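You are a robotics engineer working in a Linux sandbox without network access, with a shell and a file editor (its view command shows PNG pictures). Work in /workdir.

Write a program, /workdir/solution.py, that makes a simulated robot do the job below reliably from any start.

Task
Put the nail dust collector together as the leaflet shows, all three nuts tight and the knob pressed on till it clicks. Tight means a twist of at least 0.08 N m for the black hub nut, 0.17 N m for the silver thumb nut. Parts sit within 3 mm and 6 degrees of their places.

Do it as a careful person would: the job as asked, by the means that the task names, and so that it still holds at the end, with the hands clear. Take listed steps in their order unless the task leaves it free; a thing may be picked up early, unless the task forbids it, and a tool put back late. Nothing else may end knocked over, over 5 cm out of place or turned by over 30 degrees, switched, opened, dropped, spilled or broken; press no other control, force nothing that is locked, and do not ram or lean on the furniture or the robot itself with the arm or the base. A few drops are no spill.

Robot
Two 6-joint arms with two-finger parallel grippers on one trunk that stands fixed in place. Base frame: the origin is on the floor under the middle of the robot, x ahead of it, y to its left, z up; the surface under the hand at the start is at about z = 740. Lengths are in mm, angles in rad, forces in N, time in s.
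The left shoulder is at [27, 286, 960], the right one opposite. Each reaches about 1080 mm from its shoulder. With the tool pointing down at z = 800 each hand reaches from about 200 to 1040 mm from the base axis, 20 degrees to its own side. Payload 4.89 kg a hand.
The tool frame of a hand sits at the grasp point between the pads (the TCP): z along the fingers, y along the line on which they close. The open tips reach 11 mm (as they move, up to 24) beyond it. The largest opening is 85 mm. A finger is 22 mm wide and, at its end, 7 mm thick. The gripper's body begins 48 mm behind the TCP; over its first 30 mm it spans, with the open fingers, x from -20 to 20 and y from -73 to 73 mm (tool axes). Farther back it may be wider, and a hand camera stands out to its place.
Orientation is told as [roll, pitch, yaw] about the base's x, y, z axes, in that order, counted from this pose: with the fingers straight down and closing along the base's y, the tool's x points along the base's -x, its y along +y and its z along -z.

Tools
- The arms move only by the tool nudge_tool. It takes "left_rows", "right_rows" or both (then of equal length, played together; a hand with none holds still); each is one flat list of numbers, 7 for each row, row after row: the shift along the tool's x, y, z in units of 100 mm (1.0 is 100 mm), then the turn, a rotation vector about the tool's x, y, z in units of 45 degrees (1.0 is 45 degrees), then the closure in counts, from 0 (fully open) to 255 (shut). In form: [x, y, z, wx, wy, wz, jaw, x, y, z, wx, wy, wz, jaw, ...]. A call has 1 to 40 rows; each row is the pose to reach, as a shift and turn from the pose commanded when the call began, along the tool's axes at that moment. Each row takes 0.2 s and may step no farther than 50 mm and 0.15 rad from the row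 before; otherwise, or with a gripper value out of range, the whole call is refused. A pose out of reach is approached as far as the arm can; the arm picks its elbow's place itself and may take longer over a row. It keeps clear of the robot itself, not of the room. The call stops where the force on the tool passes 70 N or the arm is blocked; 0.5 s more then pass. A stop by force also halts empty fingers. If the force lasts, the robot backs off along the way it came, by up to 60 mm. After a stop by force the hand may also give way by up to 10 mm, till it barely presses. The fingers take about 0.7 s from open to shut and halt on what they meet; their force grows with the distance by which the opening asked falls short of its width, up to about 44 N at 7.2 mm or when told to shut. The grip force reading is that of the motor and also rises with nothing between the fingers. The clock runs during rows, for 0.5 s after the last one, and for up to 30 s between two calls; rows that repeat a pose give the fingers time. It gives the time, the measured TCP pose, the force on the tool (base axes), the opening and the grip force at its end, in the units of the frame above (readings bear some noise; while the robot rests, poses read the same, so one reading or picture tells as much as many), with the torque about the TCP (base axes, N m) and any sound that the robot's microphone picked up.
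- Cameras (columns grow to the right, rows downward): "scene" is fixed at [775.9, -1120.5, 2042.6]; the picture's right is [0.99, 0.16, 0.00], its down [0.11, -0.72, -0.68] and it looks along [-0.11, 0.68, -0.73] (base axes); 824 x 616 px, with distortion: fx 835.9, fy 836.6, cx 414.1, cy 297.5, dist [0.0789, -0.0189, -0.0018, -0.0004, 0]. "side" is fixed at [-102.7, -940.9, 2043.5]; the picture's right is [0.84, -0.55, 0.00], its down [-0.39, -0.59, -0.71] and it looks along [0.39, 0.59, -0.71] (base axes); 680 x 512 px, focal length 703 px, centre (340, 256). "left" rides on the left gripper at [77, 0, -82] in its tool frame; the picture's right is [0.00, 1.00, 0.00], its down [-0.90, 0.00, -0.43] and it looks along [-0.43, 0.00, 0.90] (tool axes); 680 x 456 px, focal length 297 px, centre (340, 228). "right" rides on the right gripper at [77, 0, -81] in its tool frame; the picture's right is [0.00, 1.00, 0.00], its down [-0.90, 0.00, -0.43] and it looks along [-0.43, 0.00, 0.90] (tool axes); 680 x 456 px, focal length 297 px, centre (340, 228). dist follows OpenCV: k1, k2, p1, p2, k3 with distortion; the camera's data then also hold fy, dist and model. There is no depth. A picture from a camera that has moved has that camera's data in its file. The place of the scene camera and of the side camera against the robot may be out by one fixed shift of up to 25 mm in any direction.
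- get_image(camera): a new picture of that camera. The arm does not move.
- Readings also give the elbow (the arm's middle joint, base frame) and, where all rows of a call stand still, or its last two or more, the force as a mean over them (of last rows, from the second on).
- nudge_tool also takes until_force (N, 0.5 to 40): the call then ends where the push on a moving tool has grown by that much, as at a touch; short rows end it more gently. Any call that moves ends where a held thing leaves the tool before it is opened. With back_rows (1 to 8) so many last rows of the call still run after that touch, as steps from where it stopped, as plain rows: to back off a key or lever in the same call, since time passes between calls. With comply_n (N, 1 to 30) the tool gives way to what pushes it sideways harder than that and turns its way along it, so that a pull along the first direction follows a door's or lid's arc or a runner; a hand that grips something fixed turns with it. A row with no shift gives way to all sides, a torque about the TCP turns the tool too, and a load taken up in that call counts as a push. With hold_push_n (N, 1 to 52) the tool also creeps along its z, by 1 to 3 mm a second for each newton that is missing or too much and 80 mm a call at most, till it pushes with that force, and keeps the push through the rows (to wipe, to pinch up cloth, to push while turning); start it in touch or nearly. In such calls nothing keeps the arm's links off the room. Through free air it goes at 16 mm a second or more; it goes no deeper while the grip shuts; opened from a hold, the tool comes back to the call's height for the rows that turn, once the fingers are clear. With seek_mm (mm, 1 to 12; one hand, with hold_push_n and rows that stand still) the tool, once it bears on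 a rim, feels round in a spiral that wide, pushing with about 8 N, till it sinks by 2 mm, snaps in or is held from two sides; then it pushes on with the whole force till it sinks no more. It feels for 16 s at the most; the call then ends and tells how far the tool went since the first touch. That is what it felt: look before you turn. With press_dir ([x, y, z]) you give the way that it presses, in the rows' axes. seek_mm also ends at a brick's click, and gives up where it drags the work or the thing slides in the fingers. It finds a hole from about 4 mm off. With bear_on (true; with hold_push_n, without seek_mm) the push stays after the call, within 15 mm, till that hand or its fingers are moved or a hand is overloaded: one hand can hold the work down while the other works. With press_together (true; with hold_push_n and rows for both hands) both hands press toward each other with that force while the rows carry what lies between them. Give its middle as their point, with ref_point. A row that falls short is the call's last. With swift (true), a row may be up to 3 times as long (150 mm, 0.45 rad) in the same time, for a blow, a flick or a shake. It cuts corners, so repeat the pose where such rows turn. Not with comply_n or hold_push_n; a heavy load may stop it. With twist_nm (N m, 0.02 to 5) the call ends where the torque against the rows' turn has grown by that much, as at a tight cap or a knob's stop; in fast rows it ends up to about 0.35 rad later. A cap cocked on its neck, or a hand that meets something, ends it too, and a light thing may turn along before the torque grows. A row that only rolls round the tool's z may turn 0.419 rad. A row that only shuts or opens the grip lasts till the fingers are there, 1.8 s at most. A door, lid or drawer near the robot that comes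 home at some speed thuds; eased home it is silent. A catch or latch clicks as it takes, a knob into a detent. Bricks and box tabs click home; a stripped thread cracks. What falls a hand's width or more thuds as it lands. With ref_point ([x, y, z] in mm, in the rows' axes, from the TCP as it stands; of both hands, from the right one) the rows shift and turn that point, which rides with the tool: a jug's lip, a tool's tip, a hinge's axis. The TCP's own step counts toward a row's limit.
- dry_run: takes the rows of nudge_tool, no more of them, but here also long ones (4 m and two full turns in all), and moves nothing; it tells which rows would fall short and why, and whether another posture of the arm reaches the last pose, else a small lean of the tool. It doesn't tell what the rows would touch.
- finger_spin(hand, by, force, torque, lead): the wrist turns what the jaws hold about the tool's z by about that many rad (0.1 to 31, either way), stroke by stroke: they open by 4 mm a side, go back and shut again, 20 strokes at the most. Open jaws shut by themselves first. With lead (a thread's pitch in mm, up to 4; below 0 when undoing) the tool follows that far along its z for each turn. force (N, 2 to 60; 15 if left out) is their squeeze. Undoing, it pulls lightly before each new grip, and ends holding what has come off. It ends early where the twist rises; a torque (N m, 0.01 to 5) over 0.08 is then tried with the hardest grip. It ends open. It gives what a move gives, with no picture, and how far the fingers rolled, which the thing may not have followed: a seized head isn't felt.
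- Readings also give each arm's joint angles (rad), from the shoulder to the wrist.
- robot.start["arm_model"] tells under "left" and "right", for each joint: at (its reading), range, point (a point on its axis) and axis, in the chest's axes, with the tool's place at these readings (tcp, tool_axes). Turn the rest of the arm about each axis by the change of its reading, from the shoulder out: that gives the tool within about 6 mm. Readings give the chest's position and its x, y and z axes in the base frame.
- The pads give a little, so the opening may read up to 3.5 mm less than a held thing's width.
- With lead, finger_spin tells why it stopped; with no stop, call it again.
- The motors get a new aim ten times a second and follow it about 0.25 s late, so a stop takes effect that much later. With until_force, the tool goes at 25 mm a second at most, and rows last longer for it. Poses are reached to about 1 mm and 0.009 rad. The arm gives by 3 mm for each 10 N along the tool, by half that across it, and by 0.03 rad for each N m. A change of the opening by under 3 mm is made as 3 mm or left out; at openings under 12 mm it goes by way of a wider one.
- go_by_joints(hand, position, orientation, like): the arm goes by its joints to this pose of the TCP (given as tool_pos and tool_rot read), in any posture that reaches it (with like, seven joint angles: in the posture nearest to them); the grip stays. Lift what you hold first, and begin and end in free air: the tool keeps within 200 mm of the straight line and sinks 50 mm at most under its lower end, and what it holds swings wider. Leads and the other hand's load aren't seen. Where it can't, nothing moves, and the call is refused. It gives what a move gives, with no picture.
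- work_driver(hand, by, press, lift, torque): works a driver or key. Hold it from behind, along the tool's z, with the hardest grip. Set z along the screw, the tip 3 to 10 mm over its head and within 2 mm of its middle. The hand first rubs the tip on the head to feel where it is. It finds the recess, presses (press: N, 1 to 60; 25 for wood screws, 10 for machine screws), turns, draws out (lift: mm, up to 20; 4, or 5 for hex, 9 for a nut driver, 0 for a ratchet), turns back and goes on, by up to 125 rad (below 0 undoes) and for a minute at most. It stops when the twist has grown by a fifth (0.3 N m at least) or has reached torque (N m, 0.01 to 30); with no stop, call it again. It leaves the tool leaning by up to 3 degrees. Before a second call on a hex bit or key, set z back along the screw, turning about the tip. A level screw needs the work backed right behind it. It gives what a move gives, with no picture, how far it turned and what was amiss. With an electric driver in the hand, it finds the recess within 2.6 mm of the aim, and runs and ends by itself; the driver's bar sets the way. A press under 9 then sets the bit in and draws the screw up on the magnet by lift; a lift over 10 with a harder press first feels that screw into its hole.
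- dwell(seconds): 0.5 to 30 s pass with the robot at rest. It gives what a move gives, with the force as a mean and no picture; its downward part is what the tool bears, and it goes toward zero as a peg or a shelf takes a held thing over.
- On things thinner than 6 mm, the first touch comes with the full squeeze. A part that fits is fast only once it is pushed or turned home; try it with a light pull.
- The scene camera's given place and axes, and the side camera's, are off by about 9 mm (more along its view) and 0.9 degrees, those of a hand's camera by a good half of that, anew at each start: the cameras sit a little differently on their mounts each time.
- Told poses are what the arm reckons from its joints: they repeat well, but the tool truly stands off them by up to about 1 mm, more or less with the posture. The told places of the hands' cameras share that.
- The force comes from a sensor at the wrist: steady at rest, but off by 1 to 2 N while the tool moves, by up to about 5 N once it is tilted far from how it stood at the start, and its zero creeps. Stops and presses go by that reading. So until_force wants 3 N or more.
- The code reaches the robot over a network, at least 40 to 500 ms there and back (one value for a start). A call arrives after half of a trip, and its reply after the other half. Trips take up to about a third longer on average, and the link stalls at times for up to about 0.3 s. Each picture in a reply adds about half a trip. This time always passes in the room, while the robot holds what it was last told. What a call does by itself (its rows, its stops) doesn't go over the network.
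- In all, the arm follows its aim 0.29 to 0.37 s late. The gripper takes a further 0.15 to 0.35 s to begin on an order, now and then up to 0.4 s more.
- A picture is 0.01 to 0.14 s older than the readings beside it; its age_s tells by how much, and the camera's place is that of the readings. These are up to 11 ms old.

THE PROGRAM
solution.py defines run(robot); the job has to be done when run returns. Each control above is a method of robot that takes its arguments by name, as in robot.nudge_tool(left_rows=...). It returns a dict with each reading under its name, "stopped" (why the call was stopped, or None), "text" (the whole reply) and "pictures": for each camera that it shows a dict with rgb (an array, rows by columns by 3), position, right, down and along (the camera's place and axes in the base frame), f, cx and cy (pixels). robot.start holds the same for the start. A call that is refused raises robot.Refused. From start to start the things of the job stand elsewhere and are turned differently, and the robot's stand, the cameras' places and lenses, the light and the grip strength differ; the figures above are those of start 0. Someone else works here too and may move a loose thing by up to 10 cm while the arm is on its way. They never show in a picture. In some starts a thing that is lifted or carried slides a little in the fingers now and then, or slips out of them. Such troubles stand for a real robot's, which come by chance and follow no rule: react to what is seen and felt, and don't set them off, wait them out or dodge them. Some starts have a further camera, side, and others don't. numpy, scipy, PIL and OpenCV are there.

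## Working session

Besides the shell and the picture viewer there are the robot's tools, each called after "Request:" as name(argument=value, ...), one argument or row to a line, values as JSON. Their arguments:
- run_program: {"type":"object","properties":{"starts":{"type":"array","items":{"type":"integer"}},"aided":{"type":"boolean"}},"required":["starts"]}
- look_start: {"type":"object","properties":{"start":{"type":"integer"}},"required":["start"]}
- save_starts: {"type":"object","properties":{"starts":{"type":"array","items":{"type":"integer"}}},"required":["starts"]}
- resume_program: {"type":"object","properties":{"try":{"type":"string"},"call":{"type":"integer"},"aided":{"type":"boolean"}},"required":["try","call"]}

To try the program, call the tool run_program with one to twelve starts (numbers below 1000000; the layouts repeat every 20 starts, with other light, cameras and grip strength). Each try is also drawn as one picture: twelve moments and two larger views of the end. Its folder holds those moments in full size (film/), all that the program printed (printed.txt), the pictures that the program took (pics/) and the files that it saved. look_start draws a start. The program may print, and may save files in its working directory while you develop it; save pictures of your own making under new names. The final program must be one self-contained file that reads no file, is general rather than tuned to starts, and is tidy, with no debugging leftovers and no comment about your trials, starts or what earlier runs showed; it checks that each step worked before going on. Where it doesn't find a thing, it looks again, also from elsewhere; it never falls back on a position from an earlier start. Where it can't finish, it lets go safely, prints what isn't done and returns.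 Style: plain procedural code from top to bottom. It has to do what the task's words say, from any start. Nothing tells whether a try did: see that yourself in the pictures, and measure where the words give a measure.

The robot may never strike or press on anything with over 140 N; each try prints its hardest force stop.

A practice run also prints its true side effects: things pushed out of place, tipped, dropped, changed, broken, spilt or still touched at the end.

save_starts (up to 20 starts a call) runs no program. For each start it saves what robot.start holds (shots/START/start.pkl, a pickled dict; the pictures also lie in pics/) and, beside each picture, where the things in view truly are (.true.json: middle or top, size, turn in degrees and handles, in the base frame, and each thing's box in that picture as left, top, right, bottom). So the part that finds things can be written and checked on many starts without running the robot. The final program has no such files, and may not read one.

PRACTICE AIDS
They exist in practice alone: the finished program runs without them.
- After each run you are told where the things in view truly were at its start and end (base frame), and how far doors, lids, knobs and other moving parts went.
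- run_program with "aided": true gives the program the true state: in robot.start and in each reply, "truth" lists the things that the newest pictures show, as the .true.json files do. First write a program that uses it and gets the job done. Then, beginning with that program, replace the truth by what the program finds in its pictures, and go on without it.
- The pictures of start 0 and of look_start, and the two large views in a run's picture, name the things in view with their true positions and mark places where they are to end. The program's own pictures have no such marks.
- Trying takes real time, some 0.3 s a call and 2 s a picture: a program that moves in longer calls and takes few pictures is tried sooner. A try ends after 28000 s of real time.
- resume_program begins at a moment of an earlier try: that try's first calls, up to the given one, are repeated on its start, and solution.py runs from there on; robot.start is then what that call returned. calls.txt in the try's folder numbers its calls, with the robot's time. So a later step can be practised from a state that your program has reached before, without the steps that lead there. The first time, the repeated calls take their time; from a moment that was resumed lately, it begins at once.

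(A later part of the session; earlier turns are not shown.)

```bash
cd /workdir; cat dev/c_look.py
```

```text
# ---------------------------------------------------------------- looking about

VIEWPOINTS = [("left", 600, 330), ("right", 600, -150), ("right", 640, -290), ("left", 640, 190), ("right", 440, -20),
              ("left", 440, 400), ("right", 460, -480), ("left", 560, 600), ("right", 660, -520)]
EVERYWHERE = np.ones(AREA.shape[:2], bool)


def vantage(hand, point, height, yaw, pitch):
    """The pose, this high over the table, from which the camera looks at a point, as nearly as the arm can."""
    axes, z = tool_axes(yaw, pitch), job.table + height
    camera, along = axes @ CAMERA_PLACE, axes @ CAMERA_AXES[:, 2]
    return within_reach(hand, pose(point - camera + along * (z + camera[2] - point[2]) / along[2], axes))


def look_from(hand, tool):
    travel(hand, tool, gap=OPEN)
    return look(hand)


def look_down_on(hand, place):
    """Two pictures between which only the wrist turns: they fix a place against the wrist's own axis."""
    yaws = sorted((-1.0, 1.0), key=lambda yaw: abs(yaw - yaw_of(arms[hand].aim)))
    return [look_from(hand, within_reach(hand, pose([*place[:2], job.table + CLEAR + 12], tool_axes(yaw)))) for yaw in yaws]


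def survey(hand, x, y):
    call_on(hand)
    job.surveys[hand, x, y] = look_from(hand, pose([x, y, job.table + 260], tool_axes(0, 0.15)))
    return job.surveys[hand, x, y]


def find_housing():
    for viewpoint in VIEWPOINTS:
        view = survey(*viewpoint)
        for frame, merit in sightings(HOUSING, view, EVERYWHERE):
            if merit > 0.55:
                job.housing = at_height(frame, job.table)
                return
    raise Trouble("the housing was not found")


def follow_housing(views, hide=None):
    """Measures the housing anew near where it was.  Tells whether it is still there."""
    frame, _ = slide(assembly_edges, spun(job.housing, (-0.02, 0, 0.02), np.zeros(3)), views, patch(6, 1.0), hide=hide)
    frame, support = fit(assembly_edges, frame, views, LEVEL, hide=hide)
    trace("housing", frame, support)
    if support < (0.36 if fitted("filter") else 0.5):
        return False
    if fitted("filter"):
        frame, s = fit(housing_edges, frame, views, (1, 1, 1, 1e-3, 1e-3, 0.01), (2, 1.5, 1.5), hide)
        trace("housing alone", frame, s)
    job.housing = flat([*frame[:2, 3], job.table], yaw_of(frame))
    return True


def calibrate(hand):
    """Finds how the hand's camera really sits, from four pictures of the bare housing.  Gives the table's height."""
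    call_on(hand)
    arm, middle = arms[hand], middle_of(HOUSING, job.housing) + UP * RIM
    views, slopes, offsets = [], [np.diag([0.05] * 3 + [0.3] * 3)], [np.zeros(6)]
    for yaw, pitch, height in ((1.9, 0.1, 150), (0.5, -0.45, 160), (-0.2, 0.2, 140), (-1.3, 0.1, 150)):
        views.append(look_from(hand, vantage(hand, middle, height, -arm.side * yaw, pitch)))
        tool = told_pose(hand)
        slopes.append(np.c_[tool[:3, :3], np.eye(3)])
        offsets.append(views[-1].told[:3, 3] - apply(tool, CAMERA_PLACE))
    errors = np.linalg.lstsq(np.vstack(slopes), np.concatenate(offsets), rcond=None)[0]
    arm.aim = shifted(arm.aim, errors[3:] - arm.bias)
    arm.camera_place, arm.bias, arm.mount = CAMERA_PLACE + errors[:3], errors[3:], np.eye(4)

    corners, seen = box_corners(*OUTLINE, 13, RIM), []
    for view in views:
        frame, _ = slide(housing_edges, spun(job.housing, np.arange(-2, 3) * 0.02, np.zeros(3)), [view], patch(28, 2.0))
        frame, _ = fit(housing_edges, frame, [view], (8, 8, 8, 0.02, 0.02, 0.03), (8, 6, 5, 4, 3, 2, 1.5))
        seen.append(project(view, apply(frame, corners)))

    def misses(x):
        arm.mount = pose(x[:3], turn(x[3:6]))
        points = apply(job.housing @ flat([x[6], x[7], 0], x[8]), corners)
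        return np.r_[np.ravel([project(view, points) - pixels for view, pixels in zip(views, seen)]), x[:3] / 8, x[3:6] / 0.02]

    x = least_squares(misses, np.zeros(9), loss="soft_l1").x
    arm.mount = pose(x[:3], turn(x[3:6]))
    frame, support = fit(housing_edges, job.housing @ flat([x[6], x[7], 0], x[8]), views, LEVEL, mount=True)
    trace("calibrated " + hand, frame, support)
    if support < 0.8:
        arm.mount = np.eye(4)
        return None
    job.housing = flat([*frame[:2, 3], job.table], yaw_of(frame))
    return frame[2, 3]


def prepare():
    """Finds the housing and sets both cameras right."""
    find_housing()
    for viewpoint in VIEWPOINTS[:2]:
        if viewpoint not in job.surveys:
            survey(*viewpoint)
    heights = {}
    for hand in ["left", "right"] * 3:
        if heights.get(hand) is None:
            heights[hand] = calibrate(hand)
            if heights[hand] is None:
                find_housing()
    if None in heights.values():
        raise Trouble("the cameras could not be set by the housing")
    job.table = float(np.mean(list(heights.values())))
    job.housing = at_height(job.housing, job.table)


def side_views(hand, part, frame):
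    """Two slanting pictures of a part, from the sides where the housing hides least of it."""
    middle = middle_of(part, frame)
    points = middle + box_corners(-9, 9, -9, 9, -4, 4)
    tools = [vantage(hand, middle, max(CLEAR + 18, middle[2] - job.table + 60), yaw, -0.3) for yaw in (-1.2, -2.1, -0.4, 1.2, 2.1, 0.4)]
    seen = [clear_of_housing(points, apply(tool, CAMERA_PLACE)).sum() for tool in tools]
    pair = max(((i, k) for i in range(3) for k in range(3, 6)), key=lambda pair: seen[pair[0]] + seen[pair[1]])
    return [look_from(hand, tools[i]) for i in sorted(pair, key=lambda i: abs(yaw_of(tools[i]) - yaw_of(arms[hand].aim)))]


def examine(hand, part, last, fallen):
    """Looks closely for the part round this pose.  Gives its pose and the pictures, or None."""
    call_on(hand)
    place = last[:3, 3]
    views = [look_from(hand, vantage(hand, np.array([*place[:2], job.table + 20]), 160, 0, -0.1))]
    found = sightings(part, views[0], (apart(AREA, place) < 140) & (terrain(AREA) == 0))
    for f, m in found: trace("sighting", f, m)
    guess, merit = max(found, key=lambda item: item[1] - 0.001 * apart(item[0][:3, 3], place), default=(last, 0))
    if fallen:
        views += look_down_on(hand, place)
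        guess, merit = max((fit(part.edges, start, views, FREE) for start in (guess, last)), key=lambda item: item[1])
        if merit * credit(part, guess, views) < 0.75:
            guess, merit = hunt(part, views, last)
    if merit < (0.4 if fallen else 0.15) or not reaches(hand, guess[:3, 3]):
        return None
    if not fallen or apart(guess[:3, 3], place) > 10:
        views = views[:1] + look_down_on(hand, guess[:3, 3])
    frame, support = match_any(part, guess, views)
    trace("three views", frame, support)
    floor = min((job.table, job.table + BOARD_TOP), key=lambda z: abs(frame[2, 3] - z))
    if support < 0.68 or tilt_of(frame) > slack(part) or abs(frame[2, 3] - floor) > 2:
        views += side_views(hand, part, frame if support > 0.45 else guess)
        frame, support = match_any(part, frame if support > 0.45 else guess, views)
        trace("five views", frame, support)
    if support * credit(part, frame, views) < (0.6 if part in (MOTOR, THUMB_NUT) else 0.45):
        return None
    if tilt_of(frame) < slack(part):
        frame, s = fit(part.edges, flat(frame[:3, 3], yaw_of(frame)), views[1:3], (3, 3, 1, 1e-3, 1e-3, 0.05), (2, 1.5, 1.5))
        trace("level", frame, s)
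        frame = flat([*frame[:2, 3], floor if abs(frame[2, 3] - floor) < 2.5 else frame[2, 3]], yaw_of(frame))
    return frame, views


def slack(part):
    """The lean under which a part counts as standing upright."""
    return 0.03 if part.size > 100 else 0.06 if part.period else 0.13


def hand_for(place, seats):
    """The hand for a part at this place: one that also reaches a seat of it, if there is one."""
    hands = sorted(arms, key=lambda hand: (not reaches(hand, place), not reachable(hand, seats), apart(place, arms[hand].shoulder)))
    return hands[0]


def reachable(hand, seats):
    """The seats that this hand reaches, the farthest first."""
    places = {id(seat): apply(job.housing, seat.place) for seat in seats}
    return sorted((seat for seat in seats if reaches(hand, places[id(seat)])), key=lambda seat: -places[id(seat)][0])


def leads(part):
    """Poses round which the part may be, likeliest first, each with whether it may have fallen there."""
    on_housing = flat(middle_of(HOUSING, job.housing), yaw_of(job.housing))
    if job.left_at is not None:
        yield job.left_at, True
    for viewpoint in [None] + 2 * sorted(VIEWPOINTS, key=lambda point: (abs(point[2]) > 350, (point[0] == "left") != (part.size > 100))):
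        wanted, views = terrain(AREA) == 0, [survey(*viewpoint)] if viewpoint else list(job.surveys.values())
        for place in [] if viewpoint else job.emptied:
            wanted &= apart(AREA, place) > 20
        guesses = sorted((item for view in views for item in sightings(part, view, wanted)), key=lambda item: -item[1])
        for guess, merit in guesses[:2]:
            trace("guess", guess, merit)
            if merit > 0.22:
                yield guess, False
        if viewpoint == VIEWPOINTS[3]:
            yield on_housing, True


def find(part, seats):
    """Gives the hand that is to take the part, the part's pose, and close pictures of it."""
    tried = []
    for guess, fallen in leads(part):
        place = guess[:3, 3]
        if fallen or sum(apart(place, other) < 20 for other in tried) < 1:
            tried += [place] * (not fallen)
            hand = hand_for(place, seats)
            found = examine(hand, part, guess, fallen)
            if found:
                return (hand, *found)
    raise Lost(f"the {part.name} was not found")
```

```bash
cd /workdir; cat dev/d_handle.py
```

```text
# ---------------------------------------------------------------- taking and putting down

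PITCH_RANGE = (-0.47, 1.0)


def opening(part):
    return part.width + 13


def gripper_points(gap):
    """Points all over the outside of the gripper and its camera, in the tool frame."""
    half, tip = gap / 2, tip_depth(gap)
    layers = [((-12, -6, 0, 6, 12), (half + 1, half + 5, half + 9), (tip, tip - 4)),
              ((-10, 0, 10), (half + 8, half + 15), (tip - 8, tip - 16, tip - 26, tip - 36)),
              ((-16, 0, 16), (half + 15, half + 34), (tip - 42,)),
              ((-22, 22), (0, 30, 60), (-55,)), ((-42, 42), (0, 30), (-90, -120, -150)), ((60, 80, 100), (0, 25), (-70,))]
    return np.array([(x, side * y, z) for xs, ys, zs in layers for x in xs for y in ys for z in zs for side in (-1, 1)], float)


def obstruction(tools, gap, views):
    """For each pose, how many points of the gripper may meet something.

    The housing is known.  Elsewhere, a low point is free if a picture shows bare table or board behind it.
    """
    points = np.array([apply(tool, gripper_points(gap)) for tool in tools])
    local = apply(inverse(job.housing), points)
    height = points[..., 2] - job.table
    free = (height > 45) | within(local[..., :2], OUTLINE)
    for view in views:
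        pixels = project(view, points)
        bare = np.maximum(sample(likeness(view, WOOD), pixels), sample(likeness(view, BOARD), pixels) * (height > BOARD_TOP + 0.5))
        free |= (bare > 0.2) & in_sight(view, pixels) & (height > -1)
    for box in BODY + fitted_bulk():
        free &= ~within(local, box, 1.0)
    return (~free).sum(1)


def grip_pose(part, frame, heading=0.0, pitch=0.0):
    """The tool's pose on a part."""
    return frame @ pose((0, 0, part.top - part.depth / 2), tool_axes(heading, pitch)) @ pose((0, 0, part.depth / 2 - tip_depth(part.width)))


def lift_needed(part, frame, tool):
    """How far a grip must be raised to keep the finger tips off what the part lies on."""
    floor = min(frame[2, 3], frame[2, 3] + part.top * frame[2, 2]) - np.sin(tilt_of(frame)) * part.width / 2
    return max(0.0, floor + 1.2 - apply(tool, [(x, 0, tip_depth(part.width)) for x in (-11, 11)])[:, 2].min())


def must_right(part, frame):
    return tilt_of(frame) > (0.55 if part.period else slack(part))


def alike(tool, other):
    return apart(tool[:3, 3], other[:3, 3]) < 6 and np.linalg.norm(turn_of(inverse(tool) @ other)) < 0.3


def plan_grip(hand, part, frame, views):
    """The best pose of the tool on the part, the part's frame for it, and the tool's pitch against the part.

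    A part that lies over is taken so that pitching the wrist stands it up, or as nearly so as there is room for.
    """
    options = []
    if must_right(part, frame):
        axis, tilt = frame[:3, 2], tilt_of(frame)
        level = not part.period and abs(axis[2]) > 0.95
        for bearing in np.arctan2(axis[1], axis[0]) + np.arange(8 if level else 1) * np.pi / 4:
            lean = np.arctan2(axis @ [np.cos(bearing), np.sin(bearing), 0], axis[2])
            hinged = centred(part, middle_of(part, frame), turn(UP * bearing) @ turn([0, lean, 0]))
            for heading, sign in ((0, 1), (np.pi, -1)):
                for pitch in [*np.linspace(*PITCH_RANGE, 10), 0.0, np.clip(sign * lean, *PITCH_RANGE)]:
                    in_hand = wrap(pitch - sign * lean)
                    down = np.clip(in_hand, *PITCH_RANGE)
                    left = abs(in_hand - down)
                    options.append((hinged, heading, in_hand, (8 if left > 0.45 else 0) + 6 * left + abs(pitch) + 0.5 * abs(down)))
    else:
        for heading in np.arange(0, 2 * np.pi, part.period or np.pi / 8) + (np.pi / 2 if part.size > 100 else 0):
            options += [(frame, heading, pitch, 200 * abs(pitch)) for pitch in (0.0, -0.15, 0.15)]
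    tools = [grip_pose(part, *option[:3]) for option in options]
    lifts = [lift_needed(part, frame, tool) for tool in tools]
    tools = [shifted(tool, UP * lift) for tool, lift in zip(tools, lifts)]
    blocked = obstruction(tools, opening(part), views)
    costs = [option[3] + 0.3 * lift + 2 * count + abs(yaw_of(tool)) + 25 * sum(alike(tool, miss) for miss in job.misses)
             + 1000 * (abs(yaw_of(tool)) > SWING or stretch(hand, shifted(tool, UP * 100)) > REACH)
             for option, tool, lift, count in zip(options, tools, lifts, blocked)]
    best = int(np.argmin(costs))
    trace(f"grip: blocked {blocked[best]} (min {blocked.min()}) lift {lifts[best]:.1f} in-hand pitch {options[best][2]:.2f}", tools[best], costs[best])
    return tools[best], options[best][0], options[best][2]


def carrying_height(part):
    """The height of the TCP at which a held part, or the fingers alone, clear everything on the table."""
    return job.table + CLEAR + tip_depth(part.width) + max(part.top - part.depth, 4)


def go_down_to(hand, tool, part):
    """Brings the open fingers from above to this pose round a part, or as near as still gives them a hold."""
    top = max(tool[2, 3] + 20, job.table + CLEAR + 24)
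    travel(hand, within_reach(hand, at_height(tool, top)), gap=opening(part))
    move(hand, at_height(tool, top - 8))
    if lower(hand, tool[2, 3], 5):
        if tool_pose(hand)[2, 3] > tool[2, 3] + part.depth - 3:
            raise Trouble(f"the fingers met something on their way to the {part.name}")
        move(hand, shifted(arms[hand].aim, UP * 1.0))


def take(hand, part, frame, views):
    """Picks the part up.  From then on job.held tells how it sits in the hand, and how the camera sees it there."""
    job.left_at = frame
    tool, frame, pitch = plan_grip(hand, part, frame, views)
    job.misses.append(tool)
    go_down_to(hand, tool, part)
    gap = set_gap(hand, SHUT)
    if not -2.5 < gap - part.width < 1.5:
        raise Trouble(f"the fingers shut to {gap} mm")
    seat = inverse(tool) @ frame
    seat[:3, 3] += inverse(tool)[:3, :3] @ (tool - tool_pose(hand))[:3, 3] * [1, 0, 1]
    view = look(hand)
    seen, support = fit(part.edges, view_tool(view) @ seat, [view], IN_HAND)
    trace(f"taken {seat[:3, 3]} seen {(inverse(view_tool(view)) @ seen)[:3, 3]} px {drift(part, view, view_tool(view) @ seat, seen):.1f}", seen, support)
    job.emptied.append(frame[:3, 3])
    if move(hand, shifted(arms[hand].aim, UP * 12), step=4, until_force=7):
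        move(hand, tool, step=4)
        raise Trouble("it does not come free")
    job.misses.pop()
    job.held = Record(hand=hand, part=part, seat=seat, pitch=pitch, home=tool, views=views,
                      seen=inverse(view_tool(view)) @ seen, support=support)
    move(hand, within_reach(hand, at_height(arms[hand].aim, max(carrying_height(part), arms[hand].aim[2, 3]))), step=25)


def holds(hand, part):
    return reading(hand, "finger_gap") > part.width - 6


def let_go(hand, gap):
    """Opens the fingers and takes the hand straight up, clear of everything."""
    set_gap(hand, gap)
    job.held = None
    rise(hand)


def rise(hand):
    aim = arms[hand].aim
    top = max(aim[2, 3], job.table + CLEAR + 24)
    move(hand, at_height(aim, min(aim[2, 3] + 20, top)), step=10)
    move(hand, within_reach(hand, at_height(aim, top)), step=30)


def put_down(tool):
    """Sets the held part down with the tool at about this pose."""
    hand, part = job.held.hand, job.held.part
    travel(hand, within_reach(hand, at_height(tool, max(carrying_height(part), tool[2, 3] + 10))), step=25)
    move(hand, at_height(tool, arms[hand].aim[2, 3] - 2))
    lower(hand, tool[2, 3] - 10, 4)
    job.left_at = tool_pose(hand) @ job.held.seat
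    let_go(hand, opening(part))


def put_on_table(hands):
    """Stands the held part, as upright as the wrist allows, on bare table that all these hands reach."""
    held = job.held
    views = held.views + list(job.surveys.values())
    bare = np.zeros(AREA.shape[:2])
    for view in views:
        pixels = level_pixels(view, job.table)
        bare = np.maximum(bare, (sample(likeness(view, WOOD), pixels) > 0.1) & in_sight(view, pixels))
    roomy = disc_mean(bare, EVERYWHERE, held.part.size + 28) > 0.97
    roomy &= (AREA[..., 0] > 430) & (AREA[..., 0] < 720) & (apart(AREA, middle_of(HOUSING, job.housing)) > 150 + held.part.size)
    spots = sorted(AREA[::8, ::8][roomy[::8, ::8]], key=lambda spot: apart(spot, held.home[:3, 3]))
    spots = [spot for spot in spots if all(reaches(hand, spot + [25, 0]) for hand in hands)][:60]
    axes = tool_axes(0, np.clip(held.pitch, *PITCH_RANGE))
    middle = axes @ middle_of(held.part, held.seat)
    tools = [pose([*spot, job.table + held.part.top / 2] - middle, axes) for spot in spots]
    tools = [tool for tool in tools if stretch(held.hand, at_height(tool, carrying_height(held.part))) < REACH]
    if not tools:
        raise Trouble(f"no room was found to stand the {held.part.name}")
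    blocked = obstruction([shifted(tool, UP * 5) for tool in tools], opening(held.part), views)
    put_down(tools[int(np.argmin(blocked + 0.05 * np.arange(len(tools))))])


def put_back():
    """Sets the held part down again: where it was taken, unless that was on the housing."""
    held = job.held
    hand, aim = held.hand, arms[held.hand].aim
    move(hand, within_reach(hand, at_height(aim, max(aim[2, 3], carrying_height(held.part)))), step=8)
    if terrain(held.home[None, None, :2, 3]).any():
        put_on_table([hand])
    else:
        put_down(held.home)


def recover():
    """After a trouble: puts back what is held, and gets the working hand clear."""
    if job.held and holds(job.held.hand, job.held.part):
        try:
            put_back()
        except Trouble as trouble:
            print(f"{job.held.part.name}: {trouble}")
    if job.held:
        job.left_at = tool_pose(job.held.hand) @ job.held.seat
    for hand in arms:
        if not arms[hand].parked and arms[hand].gap < OPEN:
            let_go(hand, min(OPEN, max(arms[hand].gap, reading(hand, "finger_gap") + 9)))


# ---------------------------------------------------------------- fitting
# A seat: the part's final place in the housing's frame, the height of its underside as it first meets its
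# peg or recess, and the height to which it then slips.  torque: what a nut is tightened to.

def seat_for(part, place, entry, rest, bulk, torque=0.0):
    return Record(part=part, place=np.array(place, float), entry=entry, rest=rest, bulk=bulk, torque=torque)


STEPS = [[seat_for(MOTOR, (0, 0, 8), 13, 8, [(-20, 20, -20, 20, 0, 22), (-3, 3, -3, 3, 0, 49)])],
         [seat_for(FAN, (0, 0, 22), 49, 21.5, [(-48, 48, -48, 48, 0, 32), (-14, 14, -14, 14, 0, 38)])],
         [seat_for(HUB_NUT, (0, 0, 38), 49, 44, [], 0.15)],
         [seat_for(FILTER, (0, 0, FILTER_FLOOR), STUD_TOP, FILTER_FLOOR, [(-92, 92, -67, 67, 40, 74)])],
         [seat_for(GRILLE, (0, 0, GRILLE_FLOOR), STUD_TOP, GRILLE_FLOOR, [(-92, 92, -67, 67, 40, 77)])],
         *[[seat_for(THUMB_NUT, (x, 0, 77), STUD_TOP, 83, [(x - 12, x + 12, -12, 12, 60, 91)], 0.26) for x in (-STUD_X, STUD_X)]] * 2,
         [seat_for(KNOB, (*STEM, 53.5), STEM_TOP, 55, [(53, 80, -111, -85, RIM, 71)])],
         [seat_for(PAD, (-24.25, -98.3, 47), RIM, 47, [(-84, 35, -118, -79, 40, 79.5)])]]
RETRIES = [(0.0, 0.0)] + [(radius * np.cos(a), radius * np.sin(a)) for radius, count in ((0.9, 6), (1.8, 10))
                          for a in np.arange(count) * 2 * np.pi / count]


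def seat_pose(seat, z=None):
    """Where the part belongs.  The fan and its nut follow the motor's shaft."""
    place = seat.place + (job.shaft if seat.part in (FAN, HUB_NUT) else 0)
    return job.housing @ pose([*place[:2], seat.place[2] if z is None else z])


def placing_pose(seat, held, z):
    """The tool's pose that has the held part over its seat at this height, with the wrist turned least."""
    part = seat.part
    tool = seat_pose(seat, z) @ inverse(held)
    if part is KNOB:
        # The fingers shut along the filter's side, for there is no room between it and the knob.
        change = wrap(yaw_of(job.housing) + np.pi / 2, np.pi) - yaw_of(tool)
    else:
        change = (wrap(yaw_of(tool), part.period) if part.period else 0) - yaw_of(tool)
    return seat_pose(seat, z) @ flat((0, 0, 0), change) @ inverse(held)


def drift(part, view, before, after):
    """How many pixels lie between the part's outlines at two poses."""
    points = part.edges(apply(inverse(before), view_camera(view)[:3, 3]))[:, :3]
    pixels = project(view, apply(before, points))
    seen = in_sight(view, pixels)
    return np.sqrt(np.sum((project(view, apply(after, points)) - pixels)[seen] ** 2) / max(1, seen.sum()))


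def check_held(view):
    """Sees whether the part still sits in the hand as it was taken.  Gives the part of the picture that it hides."""
    held = job.held
    part, tool = held.part, view_tool(view)
    frame, support = fit(part.edges, tool @ held.seen, [view], IN_HAND)
    moved = drift(part, view, tool @ held.seen, frame)
    trace(f"held px {moved:.1f} was {held.support:.2f} now {(inverse(tool) @ frame - held.seen)[:3, 3]} {turn_of(inverse(tool) @ frame @ inverse(held.seen)) * 1000}", frame, support)
    if moved > 2.5 or support < held.support - 0.3:
        raise Trouble("it has slid in the fingers")
    half = {"filter": (94, 69), "grille": (94, 69), "pad": (61, 21), "motor": (21, 21)}.get(part.name)
    outline = box_corners(-half[0], half[0], -half[1], half[1], 0, part.top) if half else \
        np.vstack([circle(part.size, z, 12)[:, :3] for z in (0, part.top)])
    return cover(view, [apply(tool @ held.seat, outline)])


def look_at_seat(hand, seat):
    """Measures the housing with the empty hand, the arm posed as it will be for a part that hides it."""
    call_on(hand)
    if not follow_housing(look_down_on(hand, seat_pose(seat)[:3, 3])):
        raise HousingMoved


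def hover(seat, z, step):
    held = job.held
    travel(held.hand, placing_pose(seat, held.seat, z), step=step)
    view = look(held.hand)
    if not holds(held.hand, held.part):
        raise Slipped
    hide = check_held(view)
    before = job.housing
    if not follow_housing([view], hide):
        raise HousingMoved
    if held.part.size > 100 and apart(job.housing[:3, 3], before[:3, 3]) < 1.5:
        job.housing = before


def insert(seat):
    """Carries the held part to its seat and lowers it till it is in; after a miss it tries close by."""
    held = job.held
    hand, arm = held.hand, arms[held.hand]
    hover(seat, CLEAR + 2, 25)
    if seat.entry < 70:
        hover(seat, seat.entry + 12, 15)
    for x, y in RETRIES:
        above = placing_pose(seat, held.seat, seat.entry + 3)
        above = shifted(above, turn(UP * yaw_of(above)) @ [x, y, 0])
        move(hand, at_height(arm.aim, max(arm.aim[2, 3], above[2, 3])), above, step=8)
        bottom = above[2, 3] - 3 - (seat.entry - seat.rest)
        for force in (5, 10, 15):
            free = reading(hand, "ft_force")
            lower(hand, bottom - 4, force, 3.0)
            left = tool_pose(hand)[2, 3] - bottom
            trace(f"try {x:.1f} {y:.1f} left {left:.1f} of {seat.entry - seat.rest} F {reading(hand, 'ft_force') - free}", inverse(job.housing) @ tool_pose(hand) @ held.seat, 0)
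            if not holds(hand, held.part):
                raise Slipped
            if -3 < left < min(3, (seat.entry - seat.rest) / 2):
                return
            if not 0 < left < seat.entry - seat.rest - 3:
                break
    raise Trouble(f"the {held.part.name} would not go in")


def wrist(hand, steps, **options):
    """Runs rows, each a sink (mm), a roll (rad) and a gap, counted from the pose at the start.  Tells if a twist ended it."""
    arm = arms[hand]
    rows = [float(x) for sink, roll, gap in steps for x in (0, 0, sink / 100, 0, 0, roll / (np.pi / 4), counts(gap))]
    sink, roll, arm.gap = steps[-1]
    arm.aim = arm.aim @ flat((0, 0, sink), roll)
    stopped = send("nudge_tool", **{f"{hand}_rows": rows}, **options)["stopped"]
    if stopped:
        reset_aim(hand)
        if "torque grew" not in stopped:
            raise Trouble(stopped)
    return bool(stopped)


def rolls(hand, yaw, step):
    angle = yaw_of(arms[hand].aim) - yaw
    count = int(abs(angle) / step) + 1
    return [angle * (k + 1) / count for k in range(count)]


def grip_again(hand, part, sink, yaw, gap):
    """Opens, follows the nut down, turns back to this heading and shuts to this gap."""
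    wide, angles = part.width + 9, rolls(hand, yaw, 0.41)
    wrist(hand, [(0, 0, wide), (sink, 0, wide), *[(sink, angle, wide) for angle in angles], (sink, angles[-1], gap)])


def tighten(hand, seat):
    """Turns the nut on in small steps while reading the twist.  Tells whether it is tight."""
    grip_again(hand, seat.part, 0, 1.0, seat.part.width + 9)
    zero, most = reading(hand, "wrist_torque")[2], 0.0
    set_gap(hand, SHUT)
    for count in range(36):
        wrist(hand, [(0, 0.06, SHUT)])
        most = max(most, reading(hand, "wrist_torque")[2] - zero)
        if most > seat.torque or (count > 4 and most < 0.06):
            break
    trace(f"tighten {count} steps", tool_pose(hand), most)
    return most > seat.torque


def screw(hand, seat):
    """Runs the nut down its thread, whose pitch is 1 mm, stroke by stroke, and tightens it."""
    part, turns, sink = seat.part, 0.0, 0.0
    set_gap(hand, part.width + 9)
    move(hand, grip_pose(part, flat(seat_pose(seat, seat.rest)[:3, 3], yaw_of(arms[hand].aim))), step=3)
    for _ in range(16):
        grip_again(hand, part, sink, SWING, part.width - 3)
        if reading(hand, "finger_gap") < part.width - 2.2:
            raise Trouble(f"the {part.name} is not on its thread")
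        gap = arms[hand].gap
        stopped = wrist(hand, [(0, angle, gap) for angle in rolls(hand, -SWING, 0.41 if turns < 4.6 else 0.25)], twist_nm=0.1)
        stroke = (SWING - yaw_of(arms[hand].aim)) / (2 * np.pi)
        turns += stroke
        trace(f"turns {turns:.2f}", tool_pose(hand), stopped)
        sink = stroke if turns < seat.rest - seat.place[2] + 0.5 else 0.0
        if stopped and tighten(hand, seat):
            return
    raise Trouble(f"the {part.name} did not get tight")


def press_home(hand, seat):
    """Presses on the knob with the shut finger tips till it clicks, yielding to what pushes sideways."""
    arm = arms[hand]
    set_gap(hand, KNOB.width + 9)
    top = pose(apply(seat_pose(seat, seat.rest), (0, 0, KNOB.top + tip_depth(0))), arm.aim[:3, :3])
    move(hand, at_height(arm.aim, top[2, 3] + 6), shifted(top, UP * 6), step=8)
    set_gap(hand, SHUT)
    zero, push = reading(hand, "ft_force"), np.zeros(3)
    lower(hand, top[2, 3] - 4, 4, 3.0)
    for _ in range(20):
        if "snap" in job.heard or push[2] > 50:
            break
        move(hand, shifted(arm.aim, [0.15 * push[0], 0.15 * push[1], -2.5]))
        push = reading(hand, "ft_force") - zero
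    move(hand, shifted(top, UP * 10), step=5)
    if "snap" not in job.heard and push[2] < 50:
        raise Trouble("the knob did not click")


def on_seat(seat, frame, highest):
    """Whether a part at this pose is in its seat, its underside no higher than given."""
    part = seat.part
    local = inverse(seat_pose(seat)) @ frame
    turned = abs(wrap(yaw_of(local), part.period)) if part.period else 0.0
    return (np.hypot(*local[:2, 3]) < 2.8 and -3.5 < local[2, 3] < highest - seat.place[2] + 3
            and tilt_of(local) < max(0.09, slack(part)) and turned < 0.09)


def confirm(hand, seat):
    """Looks whether the part sits as it should."""
    part = seat.part
    views = look_down_on(hand, seat_pose(seat)[:3, 3])
    job.taken.append(seat)
    found = follow_housing(views)
    job.taken.pop()
    frame, support = fit(part.edges, seat_pose(seat), views, (3, 3, 3, 0.03, 0.03, 0.05), (5, 4, 3, 2, 1.5, 1.5))
    trace("confirm", inverse(job.housing) @ frame, support)
    if not found:
        raise HousingMoved
    if support < 0.5 or not on_seat(seat, frame, seat.place[2]):
        raise Trouble(f"the {part.name} is not seen in its place")
    if part in (MOTOR, FAN):
        job.shaft = (inverse(job.housing) @ frame)[:3, 3] * [1, 1, 0]


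def try_to_fit(part, seats):
    """One go at a step.  Gives the seat once the part is fitted there, or None if it was only stood elsewhere."""
    if part.size > 100 and job.left_at is None:
        look_at_seat("left" if reachable("left", seats) else "right", seats[0])
    hand, frame, views = find(part, seats)
    in_reach = reachable(hand, seats)
    seat = next((seat for seat in in_reach if on_seat(seat, frame, seat.rest)), None)
    if seat is None:
        job.heard = ""
        take(hand, part, frame, views)
        if must_right(part, frame) or not in_reach:
            put_on_table([hand] if in_reach else list(arms))
            return None
        seat = in_reach[0]
        insert(seat)
        job.held, job.left_at = None, seat_pose(seat)
    elif seat.torque or part is KNOB:
        held = inverse(grip_pose(part, np.eye(4)))
        go_down_to(hand, placing_pose(seat, held, frame[2, 3] - job.table), part)
    if seat.torque:
        screw(hand, seat)
    if part is KNOB:
        press_home(hand, seat)
    let_go(hand, part.width + (5 if part is PAD else 10))
    confirm(hand, seat)
    return seat


def fit_part(seats):
    """Does one step of the leaflet, with fresh goes after a slip or a miss."""
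    seats = [seat for seat in seats if not any(seat is other for other in job.taken)]
    part, job.left_at, job.misses, reason = seats[0].part, None, [], None
    for _ in range(14):
        try:
            seat = try_to_fit(part, seats)
        except Lost:
            raise
        except (Trouble, job.robot.Refused) as trouble:
            print(f"{part.name}: {trouble}")
            reason = trouble
            recover()
            if isinstance(trouble, HousingMoved):
                find_housing()
            continue
        if seat:
            job.taken.append(seat)
            print(f"{part.name}: fitted")
            return
    raise Trouble(f"the {part.name} could not be fitted: {reason}")


def run(robot):
    job.robot, job.reply, job.heard = robot, robot.start, ""
    job.table, job.housing, job.shaft = 740.0, None, np.zeros(3)
    job.surveys, job.taken, job.emptied = {}, [], []
    job.held = job.left_at = None
    for hand, side in (("left", 1), ("right", -1)):
        shoulder = np.add(robot.start["chest position"], robot.start["arm_model"][hand]["point"][0])
        arms[hand] = Record(side=side, shoulder=shoulder, gap=OPEN, parked=False, balance=None,
                            bias=np.zeros(3), mount=np.eye(4), camera_place=CAMERA_PLACE)
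        reset_aim(hand)
    try:
        prepare()
        for seats in STEPS:
            fit_part(seats)
        print("The dust collector is put together.")
    except (Trouble, robot.Refused) as trouble:
        print(f"Stopped: {trouble}.  Not done: " + ", ".join(seats[0].part.name for seats in STEPS[len(job.taken):]))
    try:
        recover()
        for hand in arms:
            if not arms[hand].parked:
                park(hand)
    except (Trouble, robot.Refused) as trouble:
        print(f"The hands could not be taken clear: {trouble}")
```

```bash
cd /workdir; cat dev/z_log.py dev/zz_drop.py dev/build.sh dev/k.sh dev/pl.sh dev/off.py dev/cases.py dev/v.py dev/t13.py; ls runs
```

```text
# ---- dev logging
import pickle, time, os, traceback, builtins
np.set_printoptions(precision=2, suppress=True, linewidth=220, legacy='1.25')
DEV = Record(n=0, t0=time.time(), cap=1300)
_log = open('log.txt', 'w')
def note(*a): builtins.print(*a, file=_log, flush=True)
def print(*a): note('PRINT', *a); builtins.print(f"#{DEV.n} t{job.reply['clock']:.0f}", *a)
def show(T):
    return f"{T[:3,3]} yaw {np.degrees(yaw_of(T)):.1f} tilt {np.degrees(np.arccos(np.clip(T[2,2],-1,1))):.1f}"
def trace(what, T, s): note(what, show(T), f'{s:.2f}')
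def state():
    j = {k: v for k, v in vars(job).items() if k in ('table', 'housing', 'shaft', 'emptied', 'left_at', 'heard', 'misses')}
    j['taken'] = [(s.part.name, tuple(s.place)) for s in job.taken]; j['surveys'] = {k: v.n for k, v in job.surveys.items()}
    j['held'] = job.held and dict(vars(job.held), part=job.held.part.name, views=[v.n for v in job.held.views])
    return dict(job=j, arms={h: dict(vars(a)) for h, a in arms.items()})
_send = send
def send(control, **arguments):
    if job.reply['clock'] > DEV.cap: raise TimeoutError('dev time cap')
    r = _send(control, **arguments); DEV.n += 1
    h = 'left' if 'left_rows' in arguments else 'right'
    opts = ' '.join(f'{k}={v}' if not k.endswith('_rows') else f'{len(v)//7}r' for k, v in arguments.items())
    known = ('clock', 'left_', 'right_', 'left joints', 'right joints', 'chest ')
    extra = [l for l in r['text'].split('\n') if not l.startswith(known)]
    T = tool_pose(h); e = T[:3, 3] - arms[h].aim[:3, 3]
    note(f"  #{DEV.n} t{r['clock']} {h[0]} {opts} p{T[:3,3].round(1)} y{np.degrees(yaw_of(T)):.0f} e{e.round(1)} F{r[h+'_ft_force']} Mz{r[h+'_wrist_torque'][2]} g{r[h+'_finger_gap']}/{r[h+'_finger_force']}", *extra)
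    return r
NAMES = {'fan motor': 'motor', 'fan wheel': 'fan', 'black hub nut': 'hub nut', 'pleated filter': 'filter', 'grille': 'grille', 'silver thumb nut': 'thumb nut', 'speed knob': 'knob', 'wrist pad': 'pad', 'collector housing': 'housing'}
DEV.part = 'housing'
def truth_of(r):
    t = r.get('truth') or []
    return t.get('things', []) if isinstance(t, dict) else t
def look(hand):
    r = job.robot.get_image(camera=hand); shot = r['pictures'][hand]; gap = float(reading(hand, 'finger_gap'))
    v = make_view(hand, shot, gap); DEV.n += 1; v.n = DEV.n
    ok, png = cv2.imencode('.png', np.asarray(shot['rgb'])[:, :, ::-1], [cv2.IMWRITE_PNG_COMPRESSION, 1])
    pickle.dump(dict(hand=hand, shot=dict(shot, rgb=png), gap=gap, truth=r.get('truth'), **state()), open(f'v{DEV.n:03d}.pkl', 'wb'))
    tr = [t for t in truth_of(r) if NAMES.get(t['name']) == DEV.part]
    note(f"  #{DEV.n} look {hand}", *[f"TRUE {t['centre']} yaw {t['yaw']} tilt {t['tilt']}" for t in tr])
    return v
_fit_part = fit_part
def fit_part(seats):
    DEV.part = seats[0].part.name
    note('STEP', seats[0].part.name, DEV.n); pickle.dump(state(), open(f's{DEV.n:03d}.pkl', 'wb')); return _fit_part(seats)
_run = run
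def run(robot):
    try: _run(robot)
    except Exception: print(traceback.format_exc())
    print('real', round(time.time() - DEV.t0), 'cpu', round(time.process_time()))


# ---- practice only: let parts fall on the way, to exercise the recovery
import re
START = int(re.findall(r'\d+', os.getcwd())[-1]); MODE = START // 1000
note('cwd', os.getcwd(), 'mode', MODE)
RNG = np.random.default_rng(START)
PLAN = {1: ([0, 1, 2], {'motor': 2, 'fan': 2, 'hub nut': 3}), 2: ([3, 4, 5, 6], {'filter': 1, 'grille': 2, 'thumb nut': 3}),
        3: ([7, 8], {'knob': 2, 'pad': 2})}[MODE]
STEPS = [STEPS[i] for i in PLAN[0]]; DROPS = PLAN[1]; DEV.cap = 680
_hover = hover
def hover(seat, z, step):
    held = job.held; hand = held.hand
    if DROPS.get(held.part.name, 0) > 0 and z > 100:
        DROPS[held.part.name] -= 1
        path = leg(arms[hand].aim, placing_pose(seat, held.seat, z), step, 0.135)
        k = int(RNG.integers(0, len(path) + 1)); n = min(len(path), k + 3)
        start, rows = arms[hand].aim, []
        for i, T in enumerate((path + path[-1:] * 3)[:k + 3]):
            c = inverse(start) @ T; arms[hand].aim = T
            rows += [*(c[:3, 3] / 100), *(turn_of(c) / (np.pi / 4)), counts(SHUT if i < k else held.part.width + 12)]
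        note('DROP', k, 'of', len(path))
        send('nudge_tool', **{f'{hand}_rows': [round(float(x), 6) for x in rows]})
        reset_aim(hand); set_gap(hand, SHUT)
        raise Slipped
    return _hover(seat, z, step)
def screw(hand, seat): note('no screwing')
_confirm = confirm
def confirm(hand, seat):
    if seat.torque: seat = Record(**dict(vars(seat), place=np.array([*seat.place[:2], seat.rest])))
    return _confirm(hand, seat)
#!/bin/bash
cd /workdir; cat dev/a_core.py dev/b_find.py dev/c_look.py dev/d_handle.py dev/z_log.py $@ > solution.py; python3 -c "import ast;ast.parse(open('solution.py').read())"; wc -l solution.py
#!/bin/bash
# k.sh run from to : key lines only
f=$(ls -d /workdir/runs/*$1 | tail -1)/log.txt
awk -v a=${2:-0} -v b=${3:-9999} '/^  #/{n=substr($1,2)+0} n>=a && n<=b {
 if ($0 ~ /TRUE/) { t=$0; sub(/.*look [a-z]+ /,"",t); gsub(/\.0/,"",t); if (t!=last) print "#" n, t; last=t }
 else if ($0 ~ /stopped|heard/) print
 else if ($0 !~ /^  #|^sighting|^guess|^housing|^calib|^ |^level/) print n, $0 }' $f | sed -e "s/'//g; s/the force on the tool changed by as much as was asked; the commanded pose now lies on the row.*/TOUCH/; s/(right hand)//; s/(left hand)//; s/  */ /g; s/\[ /[/g; s/ \]/]/g; s/, /,/g; s/; the commanded.*//" | cut -c1-${4:-170}
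#!/bin/bash
# pl.sh run from to : compact log
f=/workdir/runs/$1/log.txt; [ -f $f ] || f=/workdir/runs/$1/printed.txt
awk -v a=${2:-0} -v b=${3:-9999} '/^  #/{n=substr($1,2)+0} n>=a && n<=b' $f | grep -v '^\.\.\.' | sed -e "s/'//g; s/_rows//g; s/the force on the tool changed by as much as was asked; the commanded pose now lies on the row.*/TOUCH/; s/(right hand)//; s/(left hand)//; s/  */ /g; s/\[ /[/g; s/ \]/]/g; s/, /,/g; s/nudge //" | cut -c1-${4:-260}
import pickle,json,sys,glob,time,os,re
for f in sorted(glob.glob('/workdir/dev/[a-y]_*.py')): exec(compile(open(f).read(),f,'exec'))
sys.path.insert(0,'/workdir/dev')
from mont import mont
np.set_printoptions(precision=2, suppress=True, linewidth=220, legacy='1.25')
cv2.setNumThreads(1)
PARTS={p.name:p for p in (HOUSING,MOTOR,FAN,HUB_NUT,FILTER,GRILLE,THUMB_NUT,KNOB,PAD)}
NAMES={'collector housing':HOUSING,'fan motor':MOTOR,'fan wheel':FAN,'black hub nut':HUB_NUT,'pleated filter':FILTER,'grille':GRILLE,'silver thumb nut':THUMB_NUT,'speed knob':KNOB,'wrist pad':PAD}
def reset():
    job.taken=[];job.table=740.;job.surveys={};job.shaft=np.zeros(3);job.emptied=[];job.misses=[];job.left_at=job.held=job.housing=None
    for h,s in (('left',1),('right',-1)): arms[h]=Record(bias=np.zeros(3),gap=OPEN,mount=np.eye(4),camera_place=CAMERA_PLACE,aim=np.eye(4),balance=None,side=s,shoulder=np.array([60,420.*s,960]))
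reset()
def show(T): return f"{T[:3,3]} yaw {np.degrees(yaw_of(T)):.1f} tilt {np.degrees(np.arccos(np.clip(T[2,2],-1,1))):.1f}"
def trace(what,T,s): print(what,show(T),f'{s:.2f}')
def rundir(run): return run if os.path.isdir(run) else sorted(glob.glob(f'/workdir/runs/*{run}'))[-1]
def load(run,n,state=True):
    d=pickle.load(open(f'{rundir(run)}/v{n:03d}.pkl','rb'))
    if state:
        reset()
        for h,a in d['arms'].items(): vars(arms[h]).update(a)
        j=dict(d.get('job') or dict(fitted=d['fitted']))
        j['taken']=[min((x for st in STEPS for x in st if x.part.name==n_),key=lambda x:apart(x.place,p)) for n_,p in j.get('taken',[])]; j['surveys']={}
        if j.get('held'): j['held']=Record(**dict(j['held'],part=PARTS[j['held']['part']]))
        vars(job).update(j)
    shot=dict(d['shot'],rgb=cv2.imdecode(d['shot']['rgb'],1)[:,:,::-1])
    v=make_view(d['hand'],shot,d['gap']); v.raw=shot['rgb']; v.d=d; v.n=n; return v
def overlay(v,items,zoom=3,pad=30,crop=True,gain=1.0,hide=None):
    im=cv2.resize(np.clip(v.raw[:,:,::-1]*gain,0,255).astype(np.uint8),None,fx=zoom,fy=zoom,interpolation=cv2.INTER_CUBIC); allp=[]
    for model,T in items:
        pts,px,nr,sh=seen_edges(model,T,v,hide)
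        if len(px)<2: continue
        o,c=find_edges(v,px,nr,sh,2)
        for p,oo,cc in zip(px,o,c):
            q=(p+.5)*zoom-.5; cv2.circle(im,(int(q[0]*16),int(q[1]*16)),int(16*max(1,zoom/3)),(0,255,0) if abs(oo)<.9 and cc>4 else (0,0,255),-1,16,4)
        allp.append(px)
    if crop and allp:
        a=np.vstack(allp); lo=np.maximum(a.min(0)-pad,0)*zoom; hi=(a.max(0)+pad)*zoom
        im=im[int(lo[1]):int(hi[1]),int(lo[0]):int(hi[0])]
    return np.ascontiguousarray(im[::-1,::-1])
def logviews(run):
    out=[];tag='survey';k=0
    for l in open(f'{rundir(run)}/log.txt'):
        if l.startswith('CLOSE'): tag=l.strip()[6:];k=0
        elif l.startswith('calib'): tag='calib'
        elif ' look ' in l:
            n=int(l.split()[0][1:]); out.append((n,tag,k)); k+=1
    return out
# builds the list of looks at fallen parts, with the truth
exec(open('/workdir/dev/off.py').read())
out=[]
for d in sorted(glob.glob('/workdir/runs/0*_start*')):
    if int(os.path.basename(d)[:3])<9 or not os.path.exists(d+'/log.txt'): continue
    part=None;armed=False;looks=[];L=open(d+'/log.txt').read().split('\n')
    for i,l in enumerate(L):
        if l.startswith('STEP'): part=' '.join(l.split()[1:-1])
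        if l.startswith('PRINT') and 'slipped' in l:
            ns=[];
            for m in L[i+1:]:
                if ' look ' in m: ns.append(int(m.split()[0][1:]))
                if m.startswith(('PRINT','grip')) or len(ns)>=7: break
            if len(ns)<3: continue
            P=[pickle.load(open(f'{d}/v{n:03d}.pkl','rb')) for n in ns]; last=P[0]['job']['left_at']
            tr=[t for p in P for t in (p['truth'] or []) if NAMES.get(t['name']) is PARTS[part]]
            if not tr: print('no truth',d,ns); continue
            if part=='thumb nut':
                n0=max(int(m.split()[0][1:]) for m in L[:i] if ' look ' in m); before=[t['centre'] for t in pickle.load(open(f'{d}/v{n0:03d}.pkl','rb'))['truth'] if t['name']=='silver thumb nut']
                tr=[t for t in tr if all(np.linalg.norm(np.subtract(t['centre'],b))>3 for b in before)] or tr
            t=min(tr,key=lambda t:apart(t['centre'],last[:3,3]))
            out.append(dict(run=os.path.basename(d),ns=ns,part=part,last=last,centre=np.array(t['centre']),yaw=t['yaw'],tilt=t['tilt']))
            print(len(out)-1,out[-1]['run'],ns,part,last[:3,3].round(),t['centre'],t['yaw'],t['tilt'])
pickle.dump(out,open('/workdir/dev/cases.pkl','wb'))
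# v.py run n1 n2 ... [-z zoom] [-c x y z] : raw views, optionally cropped round a base-frame point
import sys
exec(open('/workdir/dev/off.py').read())
a=sys.argv[1:]; run=a.pop(0); zoom=1;c=None;r=60;cols=3
if '-z' in a: i=a.index('-z'); zoom=float(a[i+1]); del a[i:i+2]
if '-r' in a: i=a.index('-r'); r=int(a[i+1]); del a[i:i+2]
if '-k' in a: i=a.index('-k'); cols=int(a[i+1]); del a[i:i+2]
if '-c' in a: i=a.index('-c'); c=np.array(a[i+1:i+4],float); del a[i:i+4]
ims=[]
for n in a:
    v=load(run,int(n)); im=np.ascontiguousarray(v.raw[:,:,::-1])
    if c is not None:
        p=project(v,c).astype(int); im=cv2.copyMakeBorder(im,r,r,r,r,cv2.BORDER_CONSTANT); p=np.clip(p,0,[679,455]); im=im[p[1]:p[1]+2*r,p[0]:p[0]+2*r]
    im=cv2.resize(im,None,fx=zoom,fy=zoom,interpolation=cv2.INTER_CUBIC)[::-1,::-1].copy()
    cv2.putText(im,str(n),(4,16),0,.5,(0,255,255),1); ims.append(im)
mont(ims,'/workdir/dev/m1.png',cols,1)
exec(open('/workdir/dev/off.py').read())
for run,ns,part,c in (('008_start45',(105,107,109),HUB_NUT,(573,-330,850)),('008_start45',(190,192,194),HUB_NUT,(635,86,780)),('008_start40',(459,461,463),THUMB_NUT,(680,-33,820)),('008_start40',(513,515,517),THUMB_NUT,(680,-33,820)),('008_start40',(77,79,81),MOTOR,(672,45,750)),('008_start47',(213,215,217),GRILLE,(567,432,850))):
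    V=[load(run,n) for n in ns]; t=time.time()
    T,s=hunt(part,V,flat(c,2.9)); print('==>',show(T),s,time.time()-t)
    T,s=match_any(part,T,V); print('   ',show(T),s)
    tool,_,_=plan_grip(V[0].hand,part,T,V)
002_start0
003_start0
005_start0
005_start2
005_start3
006_start0
006_start13
006_start14
006_start2
006_start3
006_start9
007_start20
007_start24
007_start25
007_start27
007_start28
007_start30
007_start31
007_start32
007_start35
007_start37
007_start38
007_start39
008_start40
008_start42
008_start45
008_start47
009_start1005
009_start1007
009_start1008
009_start1011
009_start2001
009_start2002
009_start2004
009_start2016
009_start3004
009_start3005
009_start3018
009_start3019
```

```bash
cd /workdir; for d in runs/008* runs/009*; do awk -v d=$(basename $d) '/^STEP/{p=$2 $3} /^try/{print d, p, $2,$3,$5,$7}' $d/log.txt; done | sed 's/[0-9]* 0.0 0.0/ /' | awk '{k=$2; gsub(/[0-9]/,"",k); a[k]=a[k] " | " substr($1,10) ":" $3 (NF>4? "," $4 "," $5:"")} END{for(k in a) print k, a[k]}'
```

```text
hubnut  | 40:0.5 | 42:0.1 | 45:0.3 | 47:-0.6
fan  | 40:5.1 | 40:4.5 | 40:4.4 | 40:0.9,0.0,30.1 | 40:0.5,0.8,28.8 | 40:-0.4,0.8,19.4 | 40:-0.4,0.8,19.0 | 40:-0.4,0.8,4.3 | 40:-0.9,0.0,4.0 | 40:-0.9,0.0,4.0 | 40:-0.9,0.0,3.8 | 40:-0.5,-0.8,29.4 | 40:0.5,-0.8,29.6 | 40:1.8,0.0,29.7 | 40:1.5,1.1,28.9 | 40:0.6,1.7,28.7 | 40:-0.6,1.7,19.1 | 40:-0.6,1.7,18.7 | 40:-0.6,1.7,3.4 | 40:-1.5,1.1,3.4 | 40:-1.5,1.1,3.4 | 40:-1.5,1.1,3.4 | 40:-1.8,0.0,3.6 | 40:-1.8,0.0,3.6 | 40:-1.8,0.0,3.6 | 40:-1.5,-1.1,18.3 | 40:-1.5,-1.1,3.5 | 40:-1.5,-1.1,3.5 | 40:-0.6,-1.7,29.5 | 40:0.6,-1.7,29.8 | 40:1.5,-1.1,30.3 | 40:25.6 | 40:0.9,0.0,-1.3 | 42:0.5 | 45:0.4 | 47:0.5 | 1007:0.4
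pad  | 3005:-0.5
grille  | 40:1.9
motor  | 40:-0.5 | 40:0.6 | 40:-2.3 | 40:0.3 | 40:0.7 | 40:1.7 | 42:1.3 | 47:3.5 | 47:0.9,0.0,4.0 | 47:0.5,0.8,1.0 | 1005:1.6 | 1007:0.7
knob  | 3004:1.1 | 3005:0.3 | 3018:0.3 | 3019:0.2
thumbnut  | 40:2.4 | 40:11.9 | 40:0.9,0.0,11.5 | 40:0.5,0.8,11.5 | 40:-0.4,0.8,11.1 | 40:-0.9,0.0,11.3 | 40:-0.5,-0.8,10.4 | 40:0.5,-0.8,5.0 | 40:1.8,0.0,2.7 | 40:1.5,1.1,2.6 | 40:0.6,1.7,2.8 | 40:-0.6,1.7,2.6 | 40:-1.5,1.1,2.5 | 40:2.5 | 40:0.9,0.0,-1.1 | 2002:-0.3 | 2016:-0.1
filter  | 40:2.7 | 42:1.0 | 47:34.5 | 47:0.9,0.0,34.6 | 47:0.5,0.8,33.3 | 47:-0.4,0.8,32.2 | 47:-0.9,0.0,31.9 | 47:-0.9,0.0,4.2 | 47:-0.9,0.0,0.7 | 2001:0.2 | 2002:0.7 | 2016:-0.3
```

```bash
cd /workdir; grep -h "^held px" runs/008*/log.txt runs/009*/log.txt | awk '$3>1.2' | cut -c1-150 | sed 's/  */ /g' | head -50; grep -h "^held px" runs/008*/log.txt runs/009*/log.txt | wc -l
```

```text
held px 1.4 was 0.97 now [ 0.13 -0.08 -0.32] [ 3.25 21.93 -0.84] [764.4 172.48 846.29] yaw 93.2 tilt 1.5 0.97
held px 2.1 was 0.77 now [ 0.64 -0.37 0.62] [-8.41 9.95 -2.26] [751.73 46.73 846.29] yaw 92.2 tilt 0.5 0.43
held px 1.9 was 0.93 now [0.73 0.08 0.27] [-5.17 0.56 -0.8 ] [593.48 -3.52 847.32] yaw 169.1 tilt 0.4 0.87
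held px 3.9 was 0.90 now [-0.23 -0.1 1.03] [11.66 47.66 8.9 ] [701.04 -17.4 847.08] yaw -81.6 tilt 3.5 0.58
held px 4.3 was 0.98 now [0.66 0. 2. ] [-0.01 -8.11 -3.71] [700.06 -17.38 844.21] yaw 99.4 tilt 0.5 1.00
held px 2.8 was 0.93 now [-0.96 0.05 -0.01] [ 0.12 15.71 -0.31] [700.56 -18.05 805.62] yaw 99.0 tilt 0.3 1.00
held px 4.5 was 0.98 now [0.71 0.04 2.14] [-1.15 -8.04 -3.67] [699.74 -16.5 844.44] yaw -80.8 tilt 0.5 0.98
held px 5.4 was 0.98 now [-0.33 -0.08 -1.64] [-3.66 50.96 -4.66] [700.31 -17.53 807.61] yaw -80.5 tilt 2.2 0.95
29
```

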